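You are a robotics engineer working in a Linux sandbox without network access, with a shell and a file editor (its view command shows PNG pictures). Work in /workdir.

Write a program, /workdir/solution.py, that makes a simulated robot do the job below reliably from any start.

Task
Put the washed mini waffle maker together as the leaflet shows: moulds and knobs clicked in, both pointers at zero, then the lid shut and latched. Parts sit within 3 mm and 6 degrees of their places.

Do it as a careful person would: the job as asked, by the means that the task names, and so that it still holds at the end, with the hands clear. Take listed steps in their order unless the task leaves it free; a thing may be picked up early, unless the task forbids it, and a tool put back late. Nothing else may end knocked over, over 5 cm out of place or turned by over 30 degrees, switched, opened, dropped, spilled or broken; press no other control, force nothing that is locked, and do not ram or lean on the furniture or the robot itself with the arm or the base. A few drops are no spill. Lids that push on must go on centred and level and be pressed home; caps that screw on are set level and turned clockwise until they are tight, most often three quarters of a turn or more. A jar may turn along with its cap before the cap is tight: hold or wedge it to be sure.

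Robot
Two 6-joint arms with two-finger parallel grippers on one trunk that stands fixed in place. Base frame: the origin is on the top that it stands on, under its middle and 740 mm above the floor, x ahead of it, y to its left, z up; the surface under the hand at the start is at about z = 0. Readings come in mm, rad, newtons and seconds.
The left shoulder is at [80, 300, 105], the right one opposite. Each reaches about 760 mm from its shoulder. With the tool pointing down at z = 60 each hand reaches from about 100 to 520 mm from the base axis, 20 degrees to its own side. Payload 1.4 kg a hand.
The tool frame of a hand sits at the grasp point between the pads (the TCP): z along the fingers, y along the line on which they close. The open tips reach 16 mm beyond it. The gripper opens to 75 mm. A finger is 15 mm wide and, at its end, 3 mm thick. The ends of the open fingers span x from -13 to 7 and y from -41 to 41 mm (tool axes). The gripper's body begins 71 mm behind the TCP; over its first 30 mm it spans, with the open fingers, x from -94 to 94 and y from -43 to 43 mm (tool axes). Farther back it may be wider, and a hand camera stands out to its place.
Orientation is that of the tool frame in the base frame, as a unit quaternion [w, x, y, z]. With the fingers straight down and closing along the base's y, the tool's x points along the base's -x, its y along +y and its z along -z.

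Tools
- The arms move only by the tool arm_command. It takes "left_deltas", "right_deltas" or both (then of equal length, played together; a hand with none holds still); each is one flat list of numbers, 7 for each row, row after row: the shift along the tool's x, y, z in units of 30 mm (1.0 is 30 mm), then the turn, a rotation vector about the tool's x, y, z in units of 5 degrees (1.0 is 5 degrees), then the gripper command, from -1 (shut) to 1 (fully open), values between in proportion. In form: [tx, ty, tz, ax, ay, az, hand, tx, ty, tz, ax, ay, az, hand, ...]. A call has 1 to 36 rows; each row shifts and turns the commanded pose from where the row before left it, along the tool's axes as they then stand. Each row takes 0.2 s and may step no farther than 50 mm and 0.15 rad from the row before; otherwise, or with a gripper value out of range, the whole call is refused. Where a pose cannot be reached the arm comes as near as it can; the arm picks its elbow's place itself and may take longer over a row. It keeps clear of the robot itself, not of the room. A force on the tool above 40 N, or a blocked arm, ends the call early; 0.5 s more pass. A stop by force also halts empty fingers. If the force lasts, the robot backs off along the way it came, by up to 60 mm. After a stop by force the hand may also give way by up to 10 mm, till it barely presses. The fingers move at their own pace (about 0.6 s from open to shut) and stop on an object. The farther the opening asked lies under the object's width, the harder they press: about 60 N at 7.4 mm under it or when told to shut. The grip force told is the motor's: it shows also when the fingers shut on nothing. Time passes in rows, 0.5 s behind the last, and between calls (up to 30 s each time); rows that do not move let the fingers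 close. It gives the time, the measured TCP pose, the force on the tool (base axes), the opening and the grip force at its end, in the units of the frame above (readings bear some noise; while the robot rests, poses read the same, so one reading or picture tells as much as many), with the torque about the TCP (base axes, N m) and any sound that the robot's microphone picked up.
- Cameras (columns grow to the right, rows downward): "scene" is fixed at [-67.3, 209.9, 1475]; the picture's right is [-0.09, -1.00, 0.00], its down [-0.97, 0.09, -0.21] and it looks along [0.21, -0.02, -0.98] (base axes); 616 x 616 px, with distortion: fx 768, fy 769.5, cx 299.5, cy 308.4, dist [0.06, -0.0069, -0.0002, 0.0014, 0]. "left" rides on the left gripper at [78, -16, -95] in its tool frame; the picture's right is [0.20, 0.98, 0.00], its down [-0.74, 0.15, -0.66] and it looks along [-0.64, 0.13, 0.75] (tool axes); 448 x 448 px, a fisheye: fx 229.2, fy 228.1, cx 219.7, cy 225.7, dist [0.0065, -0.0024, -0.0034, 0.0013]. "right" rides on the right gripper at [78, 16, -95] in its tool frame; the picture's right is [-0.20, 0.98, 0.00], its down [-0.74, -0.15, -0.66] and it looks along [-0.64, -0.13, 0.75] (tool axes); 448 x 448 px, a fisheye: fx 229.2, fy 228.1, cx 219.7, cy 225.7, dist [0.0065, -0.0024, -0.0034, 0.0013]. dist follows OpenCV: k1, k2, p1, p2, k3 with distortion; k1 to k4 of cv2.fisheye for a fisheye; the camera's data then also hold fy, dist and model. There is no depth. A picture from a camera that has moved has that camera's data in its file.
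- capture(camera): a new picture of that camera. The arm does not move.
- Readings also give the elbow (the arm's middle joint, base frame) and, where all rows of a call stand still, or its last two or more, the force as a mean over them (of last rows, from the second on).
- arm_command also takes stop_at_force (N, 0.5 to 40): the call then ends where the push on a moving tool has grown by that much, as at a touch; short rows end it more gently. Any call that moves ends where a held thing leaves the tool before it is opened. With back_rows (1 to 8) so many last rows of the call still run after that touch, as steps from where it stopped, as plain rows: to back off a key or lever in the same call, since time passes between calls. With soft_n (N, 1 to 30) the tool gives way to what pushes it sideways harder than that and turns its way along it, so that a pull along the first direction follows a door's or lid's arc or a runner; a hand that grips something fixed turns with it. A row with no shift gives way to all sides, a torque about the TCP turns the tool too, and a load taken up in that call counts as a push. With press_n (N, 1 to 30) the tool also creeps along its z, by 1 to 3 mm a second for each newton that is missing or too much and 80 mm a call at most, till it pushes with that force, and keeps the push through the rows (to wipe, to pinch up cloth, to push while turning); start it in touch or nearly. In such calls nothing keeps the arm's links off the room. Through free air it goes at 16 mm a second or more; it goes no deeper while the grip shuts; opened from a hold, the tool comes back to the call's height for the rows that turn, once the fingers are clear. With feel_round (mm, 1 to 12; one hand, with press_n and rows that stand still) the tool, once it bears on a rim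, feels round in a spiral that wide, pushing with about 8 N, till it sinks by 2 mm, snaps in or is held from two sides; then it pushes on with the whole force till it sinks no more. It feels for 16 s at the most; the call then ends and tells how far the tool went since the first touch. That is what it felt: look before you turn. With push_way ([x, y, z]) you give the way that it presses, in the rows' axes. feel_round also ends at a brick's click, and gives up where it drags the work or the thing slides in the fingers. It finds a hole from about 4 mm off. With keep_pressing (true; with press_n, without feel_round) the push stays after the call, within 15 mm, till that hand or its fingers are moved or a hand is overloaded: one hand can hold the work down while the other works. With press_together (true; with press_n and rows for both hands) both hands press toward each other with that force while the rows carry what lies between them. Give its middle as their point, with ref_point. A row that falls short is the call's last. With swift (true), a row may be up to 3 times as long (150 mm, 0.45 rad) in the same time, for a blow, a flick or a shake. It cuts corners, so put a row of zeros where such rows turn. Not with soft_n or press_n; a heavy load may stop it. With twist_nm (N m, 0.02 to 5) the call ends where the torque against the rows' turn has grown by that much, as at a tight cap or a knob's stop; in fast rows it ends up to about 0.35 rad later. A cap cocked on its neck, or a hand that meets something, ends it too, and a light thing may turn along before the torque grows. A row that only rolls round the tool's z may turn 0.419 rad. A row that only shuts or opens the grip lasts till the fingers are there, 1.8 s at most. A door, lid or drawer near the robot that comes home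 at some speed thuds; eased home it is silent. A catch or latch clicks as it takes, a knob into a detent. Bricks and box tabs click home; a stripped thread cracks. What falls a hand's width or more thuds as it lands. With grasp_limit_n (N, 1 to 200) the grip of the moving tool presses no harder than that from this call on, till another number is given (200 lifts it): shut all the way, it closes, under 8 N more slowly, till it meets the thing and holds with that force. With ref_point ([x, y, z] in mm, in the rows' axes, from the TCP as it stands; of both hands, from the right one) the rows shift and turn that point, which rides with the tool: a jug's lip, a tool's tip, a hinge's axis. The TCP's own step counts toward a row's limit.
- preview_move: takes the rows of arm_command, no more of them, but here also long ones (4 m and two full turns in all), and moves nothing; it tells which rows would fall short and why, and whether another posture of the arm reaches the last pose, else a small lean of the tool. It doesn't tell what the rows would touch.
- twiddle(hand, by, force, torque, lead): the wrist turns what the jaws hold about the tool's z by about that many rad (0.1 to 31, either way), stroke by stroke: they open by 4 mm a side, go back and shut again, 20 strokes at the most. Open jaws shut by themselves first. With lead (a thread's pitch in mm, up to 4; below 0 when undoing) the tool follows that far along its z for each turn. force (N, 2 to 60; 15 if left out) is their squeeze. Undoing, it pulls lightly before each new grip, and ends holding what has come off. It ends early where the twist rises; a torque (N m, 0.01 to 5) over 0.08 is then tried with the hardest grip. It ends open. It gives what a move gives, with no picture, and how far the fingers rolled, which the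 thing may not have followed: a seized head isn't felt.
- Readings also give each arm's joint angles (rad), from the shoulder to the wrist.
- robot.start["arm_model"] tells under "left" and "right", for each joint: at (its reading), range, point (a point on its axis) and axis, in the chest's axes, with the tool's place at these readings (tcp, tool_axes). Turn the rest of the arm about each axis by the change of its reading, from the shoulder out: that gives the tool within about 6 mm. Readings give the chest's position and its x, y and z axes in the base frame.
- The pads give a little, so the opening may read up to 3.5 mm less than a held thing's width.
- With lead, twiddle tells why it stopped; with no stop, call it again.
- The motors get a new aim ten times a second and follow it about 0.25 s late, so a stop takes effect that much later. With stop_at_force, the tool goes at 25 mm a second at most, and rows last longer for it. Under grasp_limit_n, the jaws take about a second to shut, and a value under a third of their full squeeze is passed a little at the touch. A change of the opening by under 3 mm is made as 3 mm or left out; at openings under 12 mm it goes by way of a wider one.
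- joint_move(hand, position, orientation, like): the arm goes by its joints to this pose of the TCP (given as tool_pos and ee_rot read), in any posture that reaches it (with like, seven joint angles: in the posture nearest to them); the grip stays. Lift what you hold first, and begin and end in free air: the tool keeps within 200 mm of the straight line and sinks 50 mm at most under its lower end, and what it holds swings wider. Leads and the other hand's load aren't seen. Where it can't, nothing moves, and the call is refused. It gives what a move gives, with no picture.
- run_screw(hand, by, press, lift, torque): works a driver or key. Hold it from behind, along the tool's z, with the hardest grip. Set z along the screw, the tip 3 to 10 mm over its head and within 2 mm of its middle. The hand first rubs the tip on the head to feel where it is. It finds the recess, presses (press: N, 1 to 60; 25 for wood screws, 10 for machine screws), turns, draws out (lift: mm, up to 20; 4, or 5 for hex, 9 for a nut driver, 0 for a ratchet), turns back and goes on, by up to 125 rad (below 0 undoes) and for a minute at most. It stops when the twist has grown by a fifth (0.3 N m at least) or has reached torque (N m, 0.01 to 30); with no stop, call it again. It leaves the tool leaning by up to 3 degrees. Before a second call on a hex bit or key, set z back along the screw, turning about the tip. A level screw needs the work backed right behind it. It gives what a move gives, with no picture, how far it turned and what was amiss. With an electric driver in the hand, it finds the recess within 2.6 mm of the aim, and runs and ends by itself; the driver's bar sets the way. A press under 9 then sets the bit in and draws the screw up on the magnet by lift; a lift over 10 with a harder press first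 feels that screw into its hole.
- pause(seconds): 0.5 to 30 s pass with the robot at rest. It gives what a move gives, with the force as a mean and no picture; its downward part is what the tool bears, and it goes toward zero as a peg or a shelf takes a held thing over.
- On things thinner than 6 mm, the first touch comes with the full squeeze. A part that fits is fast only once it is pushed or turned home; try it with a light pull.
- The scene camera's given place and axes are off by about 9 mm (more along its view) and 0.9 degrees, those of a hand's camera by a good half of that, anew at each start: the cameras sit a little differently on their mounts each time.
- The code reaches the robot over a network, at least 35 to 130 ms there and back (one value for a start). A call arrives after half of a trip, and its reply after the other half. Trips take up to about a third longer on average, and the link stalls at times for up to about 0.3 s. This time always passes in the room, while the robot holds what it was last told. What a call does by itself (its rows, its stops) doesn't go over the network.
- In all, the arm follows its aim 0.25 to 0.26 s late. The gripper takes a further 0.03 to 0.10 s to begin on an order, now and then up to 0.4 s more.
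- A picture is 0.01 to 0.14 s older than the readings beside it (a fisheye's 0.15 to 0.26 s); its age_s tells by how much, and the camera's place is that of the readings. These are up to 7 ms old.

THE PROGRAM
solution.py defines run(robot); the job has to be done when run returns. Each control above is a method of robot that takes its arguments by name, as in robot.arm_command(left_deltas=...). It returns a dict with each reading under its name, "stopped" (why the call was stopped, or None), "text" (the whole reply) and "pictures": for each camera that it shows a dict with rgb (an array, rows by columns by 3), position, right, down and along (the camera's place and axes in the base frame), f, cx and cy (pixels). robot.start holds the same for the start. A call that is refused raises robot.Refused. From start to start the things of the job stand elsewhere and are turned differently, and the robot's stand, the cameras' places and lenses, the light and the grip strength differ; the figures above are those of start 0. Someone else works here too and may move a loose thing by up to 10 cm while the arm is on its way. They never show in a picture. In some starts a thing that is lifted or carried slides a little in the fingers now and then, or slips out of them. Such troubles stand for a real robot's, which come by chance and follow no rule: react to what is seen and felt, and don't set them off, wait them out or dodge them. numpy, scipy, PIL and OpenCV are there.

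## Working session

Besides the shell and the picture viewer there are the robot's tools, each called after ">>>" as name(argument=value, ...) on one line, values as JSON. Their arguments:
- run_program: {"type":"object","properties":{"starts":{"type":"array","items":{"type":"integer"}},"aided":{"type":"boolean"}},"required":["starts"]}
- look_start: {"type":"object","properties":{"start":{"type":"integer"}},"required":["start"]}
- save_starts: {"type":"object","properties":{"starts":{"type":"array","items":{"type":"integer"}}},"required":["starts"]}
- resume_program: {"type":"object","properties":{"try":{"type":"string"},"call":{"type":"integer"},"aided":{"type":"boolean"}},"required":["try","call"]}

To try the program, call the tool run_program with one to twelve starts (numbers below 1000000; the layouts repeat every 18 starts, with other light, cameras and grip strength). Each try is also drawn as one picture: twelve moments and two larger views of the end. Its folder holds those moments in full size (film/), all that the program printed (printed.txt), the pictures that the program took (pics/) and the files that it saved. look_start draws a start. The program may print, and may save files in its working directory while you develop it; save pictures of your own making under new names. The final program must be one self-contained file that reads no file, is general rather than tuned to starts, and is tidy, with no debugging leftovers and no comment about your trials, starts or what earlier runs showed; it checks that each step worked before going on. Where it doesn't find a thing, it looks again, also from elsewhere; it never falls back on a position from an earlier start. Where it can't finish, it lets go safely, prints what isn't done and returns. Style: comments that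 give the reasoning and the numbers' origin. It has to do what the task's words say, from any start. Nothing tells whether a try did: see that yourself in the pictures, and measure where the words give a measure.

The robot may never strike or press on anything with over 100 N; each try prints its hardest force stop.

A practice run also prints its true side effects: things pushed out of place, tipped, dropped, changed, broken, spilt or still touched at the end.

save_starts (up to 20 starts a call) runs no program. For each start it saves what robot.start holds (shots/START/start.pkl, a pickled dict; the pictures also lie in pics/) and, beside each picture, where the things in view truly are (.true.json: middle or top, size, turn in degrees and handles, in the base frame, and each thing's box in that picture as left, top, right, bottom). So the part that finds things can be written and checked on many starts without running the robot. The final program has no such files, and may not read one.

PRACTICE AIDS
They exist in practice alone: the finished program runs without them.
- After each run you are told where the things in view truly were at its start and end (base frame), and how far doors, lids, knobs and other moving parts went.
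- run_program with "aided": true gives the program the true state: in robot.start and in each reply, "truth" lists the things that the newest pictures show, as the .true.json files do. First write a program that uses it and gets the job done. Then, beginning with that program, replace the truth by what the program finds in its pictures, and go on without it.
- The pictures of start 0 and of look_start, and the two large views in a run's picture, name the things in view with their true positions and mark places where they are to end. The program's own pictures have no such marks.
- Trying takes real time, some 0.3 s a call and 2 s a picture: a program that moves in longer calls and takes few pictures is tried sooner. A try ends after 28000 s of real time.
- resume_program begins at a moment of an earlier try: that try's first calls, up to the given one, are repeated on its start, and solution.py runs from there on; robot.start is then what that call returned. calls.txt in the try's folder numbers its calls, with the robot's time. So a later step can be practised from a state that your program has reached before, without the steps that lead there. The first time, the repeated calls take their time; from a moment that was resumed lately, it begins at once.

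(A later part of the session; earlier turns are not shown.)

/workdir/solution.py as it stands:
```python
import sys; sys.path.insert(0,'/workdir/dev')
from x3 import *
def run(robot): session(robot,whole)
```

```bash
cd /workdir && cat src/50_parts.py; cat src/30_vision.py
```

```text
# --------------------------------------------------------------------------- the parts
# A part's frame: origin in the middle of its underside, z up. A trough is long in y, and a knob's
# pointer lies along x, so that each part is in place when it has its seat's frame.

MOULD_FOOT = np.vstack([rectangle(26.8, 26.8, 0, 1, BRIGHTER, 6.5, 6)] +
                       [moved(spin(z=turn) @ shift(20.3, 20.3), circle(6.5, 0, 1, BRIGHTER, 8)[:2])
                        for turn in range(0, 360, 90)])
MOULD_TOP = moved(shift(z=14), MOULD_FOOT)
MOULD_HOLLOW = circle(24.8, 14, 1, BRIGHTER, 36)
MOULD_STUDS = np.vstack([moved(shift(x, y), rectangle(2.2, 2.2, 11.9, 1, DARKER, 0.5))
                         for x in (-18, -6, 6, 18) for y in (-18, -6, 6, 18) if abs(x) + abs(y) < 30])
TROUGH_MOUTH, TROUGH_FOOT = rectangle(9.85, 32.95, 15, 1, BRIGHTER, 3, 4), rectangle(10.7, 33.7, 0, 1, BRIGHTER, 4, 4)
CUP_MOUTH = circle(11.75, 16, 1, BRIGHTER, 24)
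KNOB_TOP, KNOB_FOOT = circle(13.15, 17.1, 1, EITHER, 24), circle(13.5, 0, 1, EITHER, 24)
KNOB_POINTER = np.vstack([edge((1.5, 1.45 * s, 18.2), (12, 1.45 * s, 18.2), (0, s, 0), BRIGHTER, 2.5)
                          for s in (1, -1)])


def mould_marks(eye):
    """A mould is darker than what is round it, and its hollow is darker than its top. From afar the
    studs' tops show only against their near sides."""
    top, wall = MOULD_TOP.copy(), facing(MOULD_TOP, eye)
    top[wall > 0, 9] = EITHER
    studs = (facing(MOULD_STUDS, eye) > 0.25) | (np.linalg.norm(eye) < 210)
    return np.vstack([top[(wall < 0) | (wall > 0.2)], MOULD_FOOT[wall > 0.05], MOULD_HOLLOW, MOULD_STUDS[studs]])


def trough_marks(eye):
    """A trough's walls are dull, but its steel floor may mirror the lamp behind the near rim."""
    mouth = TROUGH_MOUTH.copy()
    mouth[facing(mouth, eye) > 0.1, 9] = EITHER
    return np.vstack([mouth, TROUGH_FOOT[facing(TROUGH_FOOT, eye) > 0.25]])


def knob_marks(eye):
    return np.vstack([KNOB_TOP, KNOB_FOOT[facing(KNOB_FOOT, eye) > 0.2], KNOB_POINTER])


class Kind:
    """A kind of part: half its size in plan, its height, the turn after which it looks the same
    (0 if round), its marks as seen from an eye, and whether it clicks into its seat."""

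    def __init__(self, name, half, height, period, marks, clicks):
        self.name, self.half, self.height, self.period = name, np.array(half), height, period
        self.marks, self.clicks = marks, clicks
        self.round = period in (0, 360)
        self.rounding = half[0] if self.round else 3.0
        # The others are of steel 1.1 mm thick, whose rim may mirror something dark and so widen the mouth.
        self.rims = (0.0,) if clicks else (0.0, 1.1)


MOULD = Kind("mould", (27, 27), 14, 90, mould_marks, True)
TROUGH = Kind("drip trough", (11, 34), 15, 180, trough_marks, False)
CUP = Kind("corner cup", (13, 13), 16, 0, lambda eye: CUP_MOUTH, False)
HEAT = Kind("heat knob", (13.5, 13.5), 18, 360, knob_marks, True)
TIMER = Kind("timer knob", (13.5, 13.5), 18, 360, knob_marks, True)
RIM_LINES = {TROUGH: rectangle(10.4, 33.4, 15, 1, LINE, 2, 2), CUP: circle(12.4, 16, 1, LINE, 48)}

SURE = 0.55                 # a part's weight from half its marks at 170 mm, or all at 340 mm


class Part:
    """A part at a pose; its weight says how well it has been seen there, its peak how well at the best."""

    def __init__(self, kind, pose, weight=0.0):
        self.kind, self.pose, self.weight, self.peak = kind, pose, weight, weight

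    @property
    def on_maker(self):
        return self.pose[2, 3] > 20

    def solid(self, base=np.eye(4), grow=0.0):
        x, y = self.kind.half + grow
        return solid(base @ self.pose, (-x, x), (-y, y), (0, self.kind.height + grow), self.kind.rounding + grow)

    def outline(self):
        """Points round its underside."""
        if self.kind.round:
            return carry(self.pose, circle(self.kind.half[0], 0, 1, 0, 12)[:, :3])
        return carry(self.pose, rectangle(*self.kind.half, 0, 1, 0, -1, 7)[:, :3])


def part_sight(view, camera, kind, pose, solids=(), rim=0.0):
    local = inv(pose) @ camera
    marks = kind.marks(local[:3, 3]).copy()
    marks[:, :3] += rim * marks[:, 6:9] * (marks[:, 2:3] > 5)
    return view, camera, marks[view.shows(local, marks[:, :3]) & ~hidden(solids, camera[:3, 3], carry(pose, marks[:, :3]))]


def fit_part(view, kind, guess, solids=(), reaches=(5, 3, 2, 2), sink=1.5):
    """Fit a part that stands level; sink is the doubt (mm) about the height that it stands at."""
    camera = view.camera
    spread = (8, 8, sink, 0.3, 0.3, 10 if kind.period else 0.1)
    return max((Fit(lambda pose: [part_sight(view, camera, kind, pose, solids, rim)], guess, spread, reaches)
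                for rim in kind.rims), key=lambda fit: fit.count)


def lies(kind):
    """The ways in which a steel part may lie, in its seat's frame: first flat in it; then off to a side,
    with one edge up on the rim; and farther off, flat on the rim, which stands 4 mm over the seat's floor."""
    poses = [np.eye(4)]
    for heading in range(0, 360, 30 if kind.round else 90):
        span = 2 * kind.half[int(heading % 180 == 90)]
        ways = [shift(off, 0, 2) @ spin(y=-np.degrees(4.3 / (span - off))) for off in (1.2, 2.2, 3.2)]
        poses += [spin(z=heading) @ way @ spin(z=-heading) for way in ways + [shift(off, 0, 4) for off in (4, 5.5, 7)]]
    return np.array(poses)


def rim_light(view, camera, kind, poses):
    """How well a steel part's rim shows where each of the poses has it (0 to 1), and what share of it
    is in view. It is a bright line or, worth less, a step where something brighter lies behind it.
    The picture may be off by a pixel as a whole."""
    ring = moved(poses[0], RIM_LINES[kind])
    seen = view.shows(camera, ring[:, :3])
    if not seen.any():
        return np.zeros(len(poses)), 0.0
    here, ahead = (view.project(camera, ring[seen, :3] + step * ring[seen, 3:6]) for step in (0, 0.1))
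    across = (ahead - here)[:, ::-1] * [-1, 1]
    across /= np.linalg.norm(across, axis=1, keepdims=True)
    pixels = view.project(camera, np.array([carry(pose, RIM_LINES[kind][seen, :3]) for pose in poses]))
    light, scores = np.log(view.gray + 10), []
    for jitter in itertools.product(np.linspace(-1, 1, 5), repeat=2):
        at = {off: view.sample(light, pixels + jitter + off * across, cv2.INTER_LINEAR)
              for off in (-3, -1.5, -1, 0, 1, 1.5, 3)}
        line = at[0] - np.maximum(at[-1.5], at[1.5])
        step = np.abs(at[1] - at[-1]) - np.maximum(np.abs(at[3] - at[1]), np.abs(at[-3] - at[-1]))
        scores.append(np.maximum(np.tanh(line / 0.1), 0.6 * np.tanh(step / 0.15)).clip(0).mean(1))
    return np.max(scores, 0), seen.mean()


def colours(view, camera, pose, points):
    return view.sample(view.rgb, view.project(camera, carry(pose, points))[None], cv2.INTER_LINEAR)[0].astype(float)


def pointer_of(view, camera, pose):
    """Direction of the darkest ray on a knob's top, how much darker it is than the rays 40 degrees to
    its sides, and how rough the rest of the top is (both as logarithms). Glare and the edges of
    shadows are too soft to count as rough."""
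    angles = np.arange(0, 360, 5)
    rays = np.array([[r * np.cos(a), r * np.sin(a), 18] for a in np.radians(angles) for r in (4, 6, 8, 10)])
    light = np.log(colours(view, camera, pose, rays).max(1) + 10).reshape(len(angles), -1)
    dark = np.sort(np.minimum(np.roll(light, 8, 0), np.roll(light, -8, 0)) - light, 1)[:, :3].mean(1)
    rough = np.abs(light - (np.roll(light, 4, 0) + np.roll(light, -4, 0)) / 2)
    best = angles[dark.argmax()]
    return wrap(best), dark.max(), rough[np.abs(wrap(angles - best)) > 60].mean()


def confirm(view, kind, guess, solids):
    """The part that a candidate really is, or None. Colours are taken against the surroundings,
    so that the light and the camera's cast drop out."""
    camera, (x, y), grid = view.camera, kind.half, np.linspace(-0.6, 0.6, 5)
    outer = np.log(colours(view, camera, guess, rectangle(x + 7, y + 7, kind.height / 2, 1, 0, 4, 5)[:, :3]) + 5)

    def tints(points):
        return np.log(colours(view, camera, guess, points) + 5) - np.percentile(outer, 70, axis=0)

    on_table = guess[2, 3] < 10
    if kind is TIMER:
        turn, dark, rough = pointer_of(view, camera, guess)
        if dark < 0.12 or rough > 0.08:
            return None
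        # Glare whitens the middle of the top; its edge is over 0.7 redder than blue if orange, under 0.2 if white.
        warmth = np.percentile(tints(circle(11.5, 17.5, 1, 0, 24)[:, :3]) @ [1, 0, -1], 80)
        kind, guess = HEAT if warmth > 0.4 else TIMER, guess @ spin(z=turn)
    else:
        inner = tints([[a * x, b * y, kind.height] for a in grid for b in grid])
        tint = np.median(inner, 0)
        if abs(tint[0] - tint[2]) > 0.3 or (kind is MOULD and on_table and tint.mean() > -0.5):
            return None
        if kind is CUP and inner.mean(1).std() < 0.15:      # bright steel always shows a glint
            return None
    fit = fit_part(view, kind, guess, solids, sink=1.5 if kind is TROUGH and on_table else 3)
    whole = len(kind.marks(carry(inv(fit.pose), camera[:3, 3])))
    if fit.share < (0.68 if kind is CUP else 0.55) or fit.count < (0.4 if kind.round else 0.45) * whole:
        return None
    if kind is TROUGH:      # any two long edges look like its sides, so both ends have to show
        for side in (1, -1):
            end = fit.marks[side * fit.marks[:, 7] > 0.5]
            if not len(end) or (view.find_edges(inv(fit.pose) @ camera, end, 4)[2] > 0.04).sum() < 3:
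                return None
    if kind.period == 360:
        turn, dark, rough = pointer_of(view, camera, fit.pose)
        if abs(turn) > 12 or dark < 0.3 or rough > 0.035:
            return None
    distance = np.linalg.norm(fit.pose[:3, 3] - camera[:3, 3])
    return Part(kind, flat(*fit.pose[:2, 3], yaw_of(fit.pose), fit.pose[2, 3]), (fit.count / whole * 250 / distance) ** 2)


def find_parts(view, solids, z=0.0):
    """The parts that a view shows upright at height z. Large ones come first, since their details
    resemble small ones."""
    eye, parts, taken = view.camera[:3, 3], [], []
    order = [MOULD, TIMER, TROUGH, CUP]
    for kind, guess, _ in sorted(candidates(view, z), key=lambda found: (order.index(found[0]), -found[2])):
        top = carry(guess, [[0, 0, kind.height]])
        if hidden(np.array(taken), eye, top)[0] or hidden(solids, eye, Part(kind, guess).outline() + [0, 0, 15]).mean() > 0.6:
            continue
        part = confirm(view, kind, guess, solids)
        if part:
            parts.append(part)
            taken.append(part.solid(grow=8))
    return parts


def candidates(view, z=0.0):
    """Places where the edges seen from above resemble a part: (kind, pose, score)."""
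    camera, step, fields = view.camera, 1.5, []
    for level in (z, z + 15):       # the parts' feet and their tops
        points, pixels = plan_view(view, camera, camera[:2, 3], 1.7 * (camera[2, 3] - z - 15), level, step)
        gx, gy = np.gradient(cv2.GaussianBlur(view.sample(np.log(view.gray + 10), pixels, cv2.INTER_LINEAR), (0, 0), 0.7))
        # Every clear edge counts alike, however strong: shadows and glints change contrast a lot.
        fields.append(np.array([gx, gy]) * view.shows(camera, points) / (np.hypot(gx, gy) + 0.025))
    feet, tops = fields
    toward = (camera[:2, 3] - points[..., :2]).astype(np.float32)

    def match(images, marks, values):
        """Mean over the marks of the images times the marks' values, for each place in the plan."""
        cells = np.round(marks[:, :2] / step).astype(int)
        reach, score = np.abs(cells).max(), 0
        for image, weights in zip(images, values):
            pattern = np.zeros((2 * reach + 1,) * 2, np.float32)
            np.add.at(pattern, tuple(cells.T + reach), weights / len(marks))
            score = score + cv2.filter2D(image, -1, pattern)
        return score

    def dark_top(marks):
        return match(tops, marks, marks[:, 6:8].T)

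    def any_top(marks):
        """With the edges' angles doubled, it is all one which side is brighter."""
        def doubled(x, y):
            return np.array([x * x - y * y, 2 * x * y]) / (np.hypot(x, y) + 1e-6)
        return match(doubled(*tops), marks, doubled(*marks[:, 6:8].T))

    def silhouette(marks):
        """The outline of a dull box is its foot on the near sides and its top on the far ones."""
        score = 0
        for normal in np.unique(marks[:, 6:8], axis=0).astype(np.float32):
            side, field = marks[marks[:, 6:8] @ normal > 0.9], np.where(toward @ normal > 0, feet, tops)
            score = score + match([field[0] * normal[0] + field[1] * normal[1]], side, [len(side) / len(marks)])
        return score

    shapes = [(MOULD, 10, np.vstack([rectangle(27, 27, 0, 1, 0, 5, 1.5), circle(24.2, 0, 1, 0, 100)]), dark_top, 0.3),
              (TROUGH, 6, rectangle(10.5, 33.5, 0, 1, 0, 2, 1.5), silhouette, 0.6),
              (CUP, 1, circle(12.1, 0, 1, 0, 100), dark_top, 0.45), (TIMER, 360, circle(13.3, 0, 1, 0, 100), any_top, 0.3)]
    found = []
    for kind, turn, outline, score, least in shapes:
        yaws = range(0, max(kind.period, 1), turn)
        scores = [score(moved(spin(z=yaw), outline)) for yaw in yaws]
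        best, which = np.max(scores, 0), np.argmax(scores, 0)
        for i, j in np.argwhere((best > least) & (best == cv2.dilate(best, np.ones((13, 13))))):
            found.append((kind, flat(*points[i, j, :2], yaws[which[i, j]], z), best[i, j]))
    return found


# --------------------------------------------------------------------------- pictures and edges
# There is no depth, but every thing's shape is known. A thing is found by laying short pieces of
# its edges ("marks") over a picture and moving them until they lie on the picture's edges.
# A mark is a row: point (3), direction along the edge (3), direction across it (3), kind, half length.

LINE, BRIGHTER, DARKER, EITHER = 0, 1, -1, 2    # a dark line, or a step toward the "across" side


def edge(start, end, across, kind, spacing=9.0):
    start, end = np.array(start, float), np.array(end, float)
    length = np.linalg.norm(end - start)
    count = max(1, round(length / spacing))
    return np.array([np.r_[start + (end - start) * (i + 0.5) / count, (end - start) / length, across,
                           kind, length / count / 2] for i in range(count)])


def rectangle(half_x, half_y, z, side, kind, corner=2.0, spacing=9.0):
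    """The four straight sides; "across" points outward (side 1) or inward (side -1)."""
    x, y = half_x - corner, half_y - corner
    return np.vstack([edge((s * half_x, -y, z), (s * half_x, y, z), (s * side, 0, 0), kind, spacing)
                      for s in (1, -1)] +
                     [edge((-x, s * half_y, z), (x, s * half_y, z), (0, s * side, 0), kind, spacing)
                      for s in (1, -1)])


def circle(radius, z, side, kind, count=16):
    angles = (np.arange(count) + 0.5) * 2 * np.pi / count
    return np.array([[radius * c, radius * s, z, -s, c, 0, side * c, side * s, 0, kind, 1.5]
                     for c, s in zip(np.cos(angles), np.sin(angles))])


def moved(pose, marks):
    turn = pose[:3, :3].T
    return np.hstack([carry(pose, marks[:, :3]), marks[:, 3:6] @ turn, marks[:, 6:9] @ turn, marks[:, 9:]])


def facing(marks, eye):
    """Sine of the angle under which the eye sees the wall that each mark's "across" stands on."""
    sight = eye - marks[:, :3]
    return (sight * marks[:, 6:9]).sum(1) / np.linalg.norm(sight, axis=1)


# Outline of the left hand's fingers as its camera sees it, in the tool's axes with the fingers
# shut: side, ends of the edge, outward direction, least opening at which it shows.
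FINGER_EDGES = [
    (1, (6.2, 22.56, -65.8), (6.09, 22.67, -52.96), (0, 1, 0), 0),
    (1, (6.37, 21.28, -48.15), (6.97, 5.02, -10.86), (0, 1, 0), 0),
    (1, (7.24, 4.42, -4.47), (7.22, 1.43, 12.13), (0, 1, 0), 0),
    (1, (-50.11, 2.84, -34.51), (-7.18, -0.33, 10.75), (0, -1, 0), 8),
    (1, (6.98, -23.46, -65.38), (6.59, -33.85, -65.48), (0, 0, 1), 55),
    (-1, (4.7, -26.02, -57.76), (4.93, -8.0, -15.08), (0, -1, 0), 0),
    (-1, (4.68, -6.44, -8.86), (4.5, -3.12, 10.0), (0, -1, 0), 0),
    (-1, (-51.64, -1.65, -36.15), (-9.7, 0.91, 10.59), (0, 1, 0), 44),
    (-1, (1.12, -24.05, -63.19), (-25.18, -23.73, -63.36), (0, -1, -0.3), 44)]
FINGER_HULL = np.array([[7, 0, 16], [7, 3, 16], [-3, 0, 16], [-3, 3, 16], [7, 27, -60], [-55, 27, -60],
                        [-55, 0, -40], [7, 0, -70], [7, 27, -72]], float)


class View:
    """A picture of a hand's fisheye camera, with the readings that belong to it."""

    def __init__(self, arm, picture):
        self.arm, self.q, self.width = arm, arm.q.copy(), arm.width
        self.rgb = np.ascontiguousarray(picture["rgb"])
        self.gray = self.rgb.astype(np.float32).mean(2)
        self.focal = np.array([picture["f"], picture["fy"]])
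        self.centre = np.array([picture["cx"], picture["cy"]])
        self.dist = picture["dist"]
        self._free = None

    @property
    def camera(self):
        return self.arm.model(self.q) @ self.arm.mount

    def project(self, camera, points):
        local = (np.asarray(points, float) - camera[:3, 3]) @ camera[:3, :3]
        radius = np.hypot(local[..., 0], local[..., 1]) + 1e-9
        angle = np.arctan2(radius, local[..., 2])
        square, k = np.minimum(angle, 1.4) ** 2, self.dist
        bent = angle * (1 + square * (k[0] + square * (k[1] + square * (k[2] + square * k[3]))))
        return local[..., :2] * (bent / radius)[..., None] * self.focal + self.centre

    @property
    def free(self):
        """Pixels inside the lens's circle that show neither the fingers nor the gripper's body."""
        if self._free is None:
            mask = np.ones(self.gray.shape, np.uint8)
            cv2.circle(mask, tuple(np.round(self.centre).astype(int).tolist()), 252, 0, -1)
            body = [[x, y, z] for x in (-94, 8) for y in (-43, 0, 43) for z in (-68, -150)]
            fingers = [(FINGER_HULL + [0, self.width / 2, 0]) * [1, side, 1] for side in (1, -1)]
            for solid in fingers + [body]:
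                outline = cv2.convexHull(self.project(self.arm.mount, solid).astype(np.int32))
                cv2.fillConvexPoly(mask, outline, 1)
            mask[[0, -1]] = mask[:, [0, -1]] = 1
            self._free = cv2.dilate(mask, np.ones((7, 7), np.uint8)) == 0
        return self._free

    def shows(self, camera, points):
        pixel = np.round(self.project(camera, points)).astype(int).clip(0, len(self.gray) - 1)
        return self.free[pixel[..., 1], pixel[..., 0]]

    def sample(self, image, pixels, how=cv2.INTER_CUBIC):
        grid = pixels.reshape(len(pixels), -1, 2).astype(np.float32)
        values = cv2.remap(image, grid, None, how, borderMode=cv2.BORDER_REPLICATE)
        return values.reshape(pixels.shape[:-1] + image.shape[2:])

    def find_edges(self, camera, marks, reach):
        """For each mark, the best edge of its kind within reach (pixels) across it: its place,
        the direction across in the picture, and its contrast relative to the brightness there."""
        blur, fine = max(0.8, reach / 5), 0.5
        along = marks[:, None, 3:6] * marks[:, 10, None, None] * np.linspace(-0.8, 0.8, 5)[:, None]
        pixels = self.project(camera, marks[:, None, :3] + along)
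        across = (pixels[:, 4] - pixels[:, 0])[:, ::-1] * [-1, 1]
        across /= np.linalg.norm(across, axis=1, keepdims=True) + 1e-9
        side = self.project(camera, marks[:, :3] + marks[:, 6:9] / 2) - pixels[:, 2]
        across *= np.where((side * across).sum(1, keepdims=True) < 0, -1, 1)
        steps = np.arange(-reach - 3, reach + 3.01, fine)
        profile = self.sample(self.gray, pixels[:, :, None] + across[:, None, None] * steps[:, None]).mean(1)
        slope = gaussian_filter1d(profile, blur / fine, order=1) * blur / fine
        bend = gaussian_filter1d(profile, blur / fine, order=2) * (blur / fine) ** 2
        kind = marks[:, 9:10]
        signal = np.where(kind == LINE, bend, np.where(kind == EITHER, np.abs(slope), slope * kind))
        contrast = (signal - (kind == LINE) * np.abs(slope) / 2) / (gaussian_filter1d(profile, 6) + 10)
        peak = (signal >= np.roll(signal, 1, 1)) & (signal > np.roll(signal, -1, 1)) & (np.abs(steps) <= reach)
        merit = np.where(peak, contrast * np.exp(-0.5 * (steps / reach) ** 2), 0)
        row, best = np.arange(len(marks)), merit.argmax(1).clip(1, len(steps) - 2)
        before, top, after = (signal[row, best + i] for i in (-1, 0, 1))
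        offset = steps[best] + fine * np.clip((before - after) / np.minimum(2 * (before + after) - 4 * top, -1e-9), -1, 1)
        return pixels[:, 2] + across * offset[:, None], across, np.where(merit[row, best] > 0, contrast[row, best], 0)


class Fit:
    """A thing's pose after fitting its marks to one or more views.

    sights(pose) lists (view, camera, marks in the thing's own frame). The pose may leave the prior
    by about spread (mm and degrees, in the thing's axes). The search narrows by reaches.
    """

    def __init__(self, sights, prior, spread, reaches, start=None, faint=0.04):
        stiffness = 1 / np.r_[spread[:3], np.radians(spread[3:])] ** 2
        nudges = [from_six(six) for six in np.diag([0.1, 0.1, 0.1, 0.001, 0.001, 0.001])]
        self.pose = prior if start is None else start
        self.share, self.count, self.error = 0.0, 0, np.full(6, np.inf)
        for reach in reaches:
            rows, used = [], sights(self.pose)
            for view, camera, marks in used:
                if len(marks):
                    local = inv(self.pose) @ camera
                    found, across, contrast = view.find_edges(local, marks, reach)
                    misses = [((view.project(inv(nudge) @ local, marks[:, :3]) - found) * across).sum(1)
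                              for nudge in [np.eye(4)] + nudges]
                    rows.append(np.column_stack([contrast] + misses))
            if not rows:
                return
            rows = np.vstack(rows)
            trust, miss = np.minimum(rows[:, 0] / faint, 1), rows[:, 1]
            slopes = (rows[:, 2:] - miss[:, None]) / [0.1, 0.1, 0.1, 0.001, 0.001, 0.001]
            off, step = to_six(inv(prior) @ self.pose), np.zeros(6)
            for scale in reach * np.array([0.6, 0.4, 0.3, 0.2, 0.2, 0.2]):
                # Cauchy weights: marks that found the wrong edge soon count for nothing.
                weight = trust ** 2 / (1 + ((miss + slopes @ step) / scale) ** 2) / (2 * scale) ** 2
                normal = slopes.T @ (slopes * weight[:, None]) + np.diag(stiffness)
                step = -np.linalg.solve(normal, slopes.T @ (weight * miss) + stiffness * off)
            self.pose = self.pose @ from_six(step)
        self.marks = np.vstack([marks for _, _, marks in used])
        self.hits = (np.abs(miss + slopes @ step) < 0.7) & (trust > 0.5)
        self.share, self.count = self.hits.mean(), int(self.hits.sum())
        self.covariance = np.linalg.inv(normal)
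        self.error = np.sqrt(np.diag(self.covariance))


def calibrate_mount(arm, views):
    """Where the camera sits on the hand, from the outline of the dark fingers at several openings."""
    mirror = np.eye(4) if arm.hand == "left" else MIRROR
    nominal = MOUNT[arm.hand]
    # The fitted thing is the hand, in a frame at the nominal camera, where the mount's errors arise.
    sights = [(view, np.eye(4), moved(inv(nominal) @ mirror, np.vstack(
        [moved(shift(y=side * view.width / 2), edge(a, b, out, BRIGHTER, 6.0))
         for side, a, b, out, least in FINGER_EDGES if view.width >= least]))) for view in views]
    fit = Fit(lambda pose: sights, np.eye(4), (6, 6, 6, 0.5, 0.5, 0.5), (25, 15, 8, 4, 3, 2), faint=0.15)
    if fit.share < 0.5:
        raise Trouble("the %s camera does not make out its fingers" % arm.hand)
    arm.mount = nominal @ inv(fit.pose)
    for view in views:
        view._free = None
    return fit
```

```bash
cd /workdir && ls -d */ | head -30; ls tries 2>/dev/null | tail -15; cat dev/h.py | head -80; cat dev/x3.py; cat dev/ed.py; cat dev/build.py
```

```text
__pycache__/
dev/
pics/
runs/
shots/
src/
src_bak_038/
src_bak_041/
start0/
v/
"""dev harness: records pictures, notes and resumable states"""
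import sys,pickle,time,traceback,inspect; sys.path.insert(0,'/workdir')
import core
from core import *
np.set_printoptions(precision=1,suppress=True,linewidth=200)
Part.peak=1.0; Arm.snags=[]; Arm.sag=np.zeros(6); Room.pulled=0.0; Job.releases=0
def getkind(n): return {k.name:k for k in (MOULD,TROUGH,CUP,HEAT,TIMER)}[n]
Kind.__reduce__=lambda s:(getkind,(s.name,))
SEEN=set()
class Count:
    def __init__(s,r,n=0): s.r=r; s.n=n; s.start=r.start; s.Refused=r.Refused; s.truth=None
    def __getattr__(s,k):
        f=getattr(s.r,k)
        def g(**a):
            s.n+=1; out=f(**a)
            if out.get('truth'): s.truth=out['truth']
            if k=='capture': s.pic=out['pictures'][a['camera']]
            if out.get('stopped'): note('  STOP',out['stopped'][:120])
            h=[l for l in out['text'].split('\n') if 'heard' in l and 'snap' not in l]
            if h: note('  SOUND',h)
            odd=[l for l in out['text'].split('\n') if l and ':' not in l[:26] and l[:20] not in SEEN]
            for l in odd: SEEN.add(l[:20]); note('  TEXT',k,l[:200])
            return out
        return g
LOG=[]; NOTES=open('notes.txt','w'); J=None
def fmt(w): return '%.2f'%w if isinstance(w,(float,np.floating)) else ('('+' '.join(map(fmt,w))+')' if isinstance(w,tuple) else str(w))
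def note(*w): print(J.arm.robot.n if J else 0,'p%d'%(len(LOG)-1),*map(fmt,w),file=NOTES,flush=True)
core.note=note
def state(j):
    r=j.arm.robot; j.arm.robot=None; rep=j.arm.reply; j.arm.reply={k:v for k,v in rep.items() if k!='pictures'}
    try: return pickle.dumps(j)
    finally: j.arm.robot=r
_look=Arm.look
def look(s):
    v=_look(s); LOG.append((inspect.stack()[1].function+'<'+inspect.stack()[2].function,s.robot.pic,state(J),s.robot.truth)); return v
Arm.look=look
def mark(j,tag):
    open('s%d.pkl'%j.arm.robot.n,'wb').write(state(j)); note('STATE',tag,'t',j.arm.reply.get('t'))
def start(robot,resume=None):
    global J
    if resume:
        J=pickle.load(open('/workdir/runs/%s/s%d.pkl'%resume,'rb')); J.arm.robot=Count(robot,resume[1])
    else: J=Job(Count(robot))
    return J
def session(robot,body,resume=None):
    j=start(robot,resume); t0=time.time()
    try: body(j)
    except Exception: print(traceback.format_exc()[-700:])
    pickle.dump(LOG,open('log.pkl','wb')); print('real %.0f cpu %.0f pics %d'%(time.time()-t0,time.process_time(),len(LOG)))
_inst=Job.install
def inst(j,k,*s): _inst(j,k,*s); mark(j,k.name)
Job.install=inst
def whole(j):
    try:
        if j.room.maker is None: j.explore(); mark(j,'x')
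        if not j.room.lid: j.assemble(); mark(j,'all')
        j.close(); mark(j,'closed')
        T=tool_down((0,0,0),82,50); c=carry(T,j.arm.mount[:3,3]); T=shift(*(np.array([-122,-85,125])-c))@T
        q=j.arm.joints(j.room.maker@T)
        if q is not None and clearance(j.arm,q,75,j.room.solids())>0: j.arm.opening=75; j.go(q); j.arm.look()
    except Trouble as t: print('Stopped:',t)
    j.withdraw(); print('undone',j.undone())
from h import *
def tr(j,part,tag):
    T=j.arm.robot.truth or []; T=T['things'] if isinstance(T,dict) else T
    c=(j.room.maker@part.pose)[:2,3]; P=[t for t in T if t['name']==part.kind.name and t['centre'][2]>30]
    m=[t['yaw'] for t in T if t['name']=='mini waffle maker']
    if not P: return note('  TRUE',tag,'none')
    t=min(P,key=lambda t:np.hypot(*(np.array(t['centre'][:2])-c))); note('  TRUE',tag,t['centre'],'tilt',t['tilt'],'yaw',t['yaw'],m)
_l,_r,_p=Job.lie_of,Job.reading_of,Job.put
def lie_of(j,p): o=_l(j,p); tr(j,p,'lie %s'%(None if o is None else o[:3,3])); return o
def reading_of(j,p): o=_r(j,p); tr(j,p,'reading %.1f'%o); return o
Job.lie_of,Job.reading_of=lie_of,reading_of
_a=Job.assemble
def assemble(j):
    _a(j); j.arm.robot.capture(camera='scene'); T=j.arm.robot.truth or []; T=T['things'] if isinstance(T,dict) else T
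    for t in T:
        if t['centre'][2]>25: note('  FINAL',t['name'],t['centre'],'tilt',t['tilt'],'yaw',t['yaw'])
Job.assemble=assemble
def sub(f,*pairs):
    p='/workdir/src/'+f+('' if f.endswith('.py') else '.py'); s=open(p).read()
    for a,b in zip(pairs[::2],pairs[1::2]):
        assert s.count(a)==1,(s.count(a),a); s=s.replace(a,b)
    open(p,'w').write(s)
def between(f,a,b,new):
    p='/workdir/src/'+f+('' if f.endswith('.py') else '.py'); s=open(p).read(); i=s.index(a); k=s.index(b,i) if b else len(s); open(p,'w').write(s[:i]+new+s[k:])
import glob,sys
s=''.join(open(f).read() for f in sorted(glob.glob('/workdir/src/*.py'))).rstrip()+'\n'
open('/workdir/core.py','w').write(s)
if len(sys.argv)>1: open('/workdir/solution.py','w').write(s)
```

```bash
cd /workdir && d=$(find . -type d -name "042_start118" | head -1); echo $d; grep -n -E "mould|press|down|TROUBLE|eased" $d/notes.txt | head -70; sed -n 20,60p $d/calls.txt | cut -c1-150
```

```text
./runs/042_start118
7:31 p14 mould [35. 35.] from [133.3  34.1] cost 19.59 pitch 20.00
9:37 p15   came down [-0.2  1.7  1.7] [1, 2]
15:48 p17   down [ 0.4  0.1  1.4  0.1  0.4 -0.1]
16:49 p17   press 12 [-1.7 -0.1  0.6  0.1  2.  -0.1] 0
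17:50 p17   press 20 [-2.4  0.2 -0.4  0.3  4.2 -0.3] 0
18:51 p17   press 25 [-2.9  0.3 -1.2  0.6  6.  -0.4] 0
19:52 p17   press 30 [-3.1  0.2 -1.8  0.9  7.9 -0.4] 0
20:53 p17     eased [-5.8 -7.3 11.7]
25:65 p19   down [ 0.5  0.1  2.2 -0.   0.6  0. ]
26:66 p19   press 12 [-0.8  0.4  1.3  0.1  2.   0. ] 0
27:67 p19   press 20 [-2.  -0.2  0.5  0.4  4.9 -0.1] 0
28:68 p19   press 25 [-2.7  0.  -0.2  0.6  6.7 -0.3] 0
29:69 p19   press 30 [-2.5 -0.7 -2.7  0.6  7.4 -0.3] 0
30:70 p19     eased [-7.2 -4.6 10.2]
32:77 p20 TROUBLE the mould has shifted in the fingers
33:79 p20 set down at [187.3  23.9]
35:92 p21 mould [35. 35.] from [186.5  23.7] cost 19.62 pitch 20.00
37:98 p22   came down [-2.1  0.1  1. ] [1, 2]
43:109 p24   down [-0.4 -0.1  2.1 -0.1  0.2  0.2]
44:110 p24   press 12 [-1.7  0.1  1.  -0.1  1.8  0. ] 0
45:111 p24   press 20 [-2.5 -0.2  0.3 -0.1  4.1 -0.2] 0
46:112 p24   press 25 [-2.9 -0.1 -0.6  0.3  5.9 -0.3] 0
47:113 p24   press 30 [-3.5 -0.2 -1.2  0.6  7.8 -0.3] 0
48:114 p24     eased [-5.9 -7.5 10.6]
53:125 p26   down [ 0.3 -0.1  1.9  0.1  0.7  0.1]
54:126 p26   press 12 [-0.5  0.6  1.   0.1  2.2  0. ] 0
55:127 p26   press 20 [-1.8 -0.2  0.6  0.5  5.3  0.1] 0
56:128 p26   press 25 [-1.9 -0.1  0.4  0.6  6.6 -0.3] 0
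57:129 p26   press 30 [-1.9 -0.3 -1.1  0.8  6.8 -0.2] 0
58:130 p26     eased [-8.3 -3.6  9.4]
63:140 p28   down [-0.6 -0.   2.1  0.   0.7 -0. ]
64:141 p28   press 12 [-2.3 -0.   1.1 -0.2  2.2 -0.1] 0
65:142 p28   press 20 [-2.7 -0.1  0.7  0.2  4.9 -0.2] 0
66:143 p28   press 25 [-2.7  0.1  0.4  0.5  6.5 -0.3] 0
67:144 p28   press 30 [-2.7 -0.3 -1.8  0.4  7.2 -0.6] 0
68:145 p28     eased [-5.8 -6.7 11.5]
69:150 p28 TROUBLE the mould does not go into its seat
70:155 p28 set down at [187.  24.]
72:168 p29 mould [35. 35.] from [185.8  22.5] cost 20.71 pitch 20.00
74:174 p30   came down [-0.1 -0.5  0.1] [1, 2]
80:185 p32   down [-0.3  0.4  2.3  0.2  0.1  0.1]
81:186 p32   press 12 [-2.   0.2  0.8  0.1  1.8 -0.2] 0
82:187 p32   press 20 [-2.1 -0.   0.6  0.1  3.9 -0.6] 0
83:188 p32   press 25 [-2.7  0.1 -0.3  0.5  5.4 -0.7] 0
84:189 p32   press 30 [-3.3 -0.2 -1.1  0.9  7.3 -0.6] 0
85:190 p32     eased [-7.5 -6.4 10.8]
90:203 p34   down [-0.3 -0.1  2.5  0.2  0.7  0.1]
91:204 p34   press 12 [-1.7 -0.1  1.5  0.1  2.8  0.1] 0
92:205 p34   press 20 [-2.7 -0.3  0.6  0.5  5.2  0.2] 0
93:206 p34   press 25 [-2.8 -0.1  0.5  0.6  7.2 -0.4] 0
94:207 p34   press 30 [-2.5 -0.7 -1.7  0.4  7.4 -0.5] 0
95:208 p34     eased [-7.6 -4.6 11.1]
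100:218 p36   down [-0.2 -0.1  2.1  0.2  0.3 -0.2]
101:219 p36   press 12 [-2.6 -0.3  1.  -0.1  2.1  0.2] 0
102:220 p36   press 20 [-2.7 -0.4  0.1  0.2  4.8 -0.2] 0
103:221 p36   press 25 [-3.  -0.2 -0.2  0.5  6.4 -0.4] 0
104:222 p36   press 30 [-3.  -0.6 -1.6  0.7  6.6 -0.3] 0
105:223 p36     eased [-7.9 -5.7  9.1]
106:228 p36 TROUBLE the mould does not go into its seat
107:233 p36 set down at [188.9  23.3]
109:246 p37 mould [35. 35.] from [185.5  23.7] cost 19.59 pitch 20.00
111:251 p38   came down [-1.   0.8  2.6] [1, 2]
117:262 p40   down [ 0.2 -0.2  1.9  0.2  0.3 -0.1]
118:263 p40   press 12 [-2.1  0.3  0.9  0.   2.1 -0.2] 0
119:264 p40   press 20 [-2.4  0.2 -0.3  0.   4.3 -0.5] 0
120:265 p40   press 25 [-3.4  0.2 -1.1  0.5  5.9 -0.7] 0
121:266 p40   press 30 [-3.6  0.2 -1.7  0.7  7.7 -0.8] 0
122:267 p40     eased [-5.4 -7.6 11.5]
127:277 p42   down [0.2 0.5 3.4 0.5 1.1 0.5]
128:278 p42   press 12 [-1.3  0.6  1.2  0.5  2.4  0.4] 0
20 47.0 s arm_command
21 47.1 s capture
22 50.6 s arm_command
23 50.7 s capture
24 55.6 s arm_command
25 55.7 s capture
26 62.9 s arm_command
27 63.0 s capture
28 67.6 s arm_command
29 67.7 s capture
30 103.2 s arm_command
31 103.3 s capture
32 105.8 s arm_command
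33 109.8 s arm_command
34 109.9 s capture
35 112.3 s arm_command
36 114.7 s arm_command
37 116.9 s arm_command
38 118.9 s arm_command
39 126.8 s arm_command
40 127.5 s arm_command
41 129.9 s arm_command
42 130.0 s capture
43 132.5 s arm_command
44 132.6 s capture
45 135.0 s arm_command
46 137.4 s arm_command
47 139.8 s arm_command
48 142.0 s arm_command
49 143.6 s arm_command
50 145.2 s arm_command
51 146.8 s arm_command
52 148.4 s arm_command
53 150.0 s arm_command
54 151.0 s arm_command
55 152.0 s arm_command
56 153.0 s arm_command
57 153.8 s joint_move
58 157.4 s arm_command
59 157.5 s capture
60 159.9 s arm_command
```

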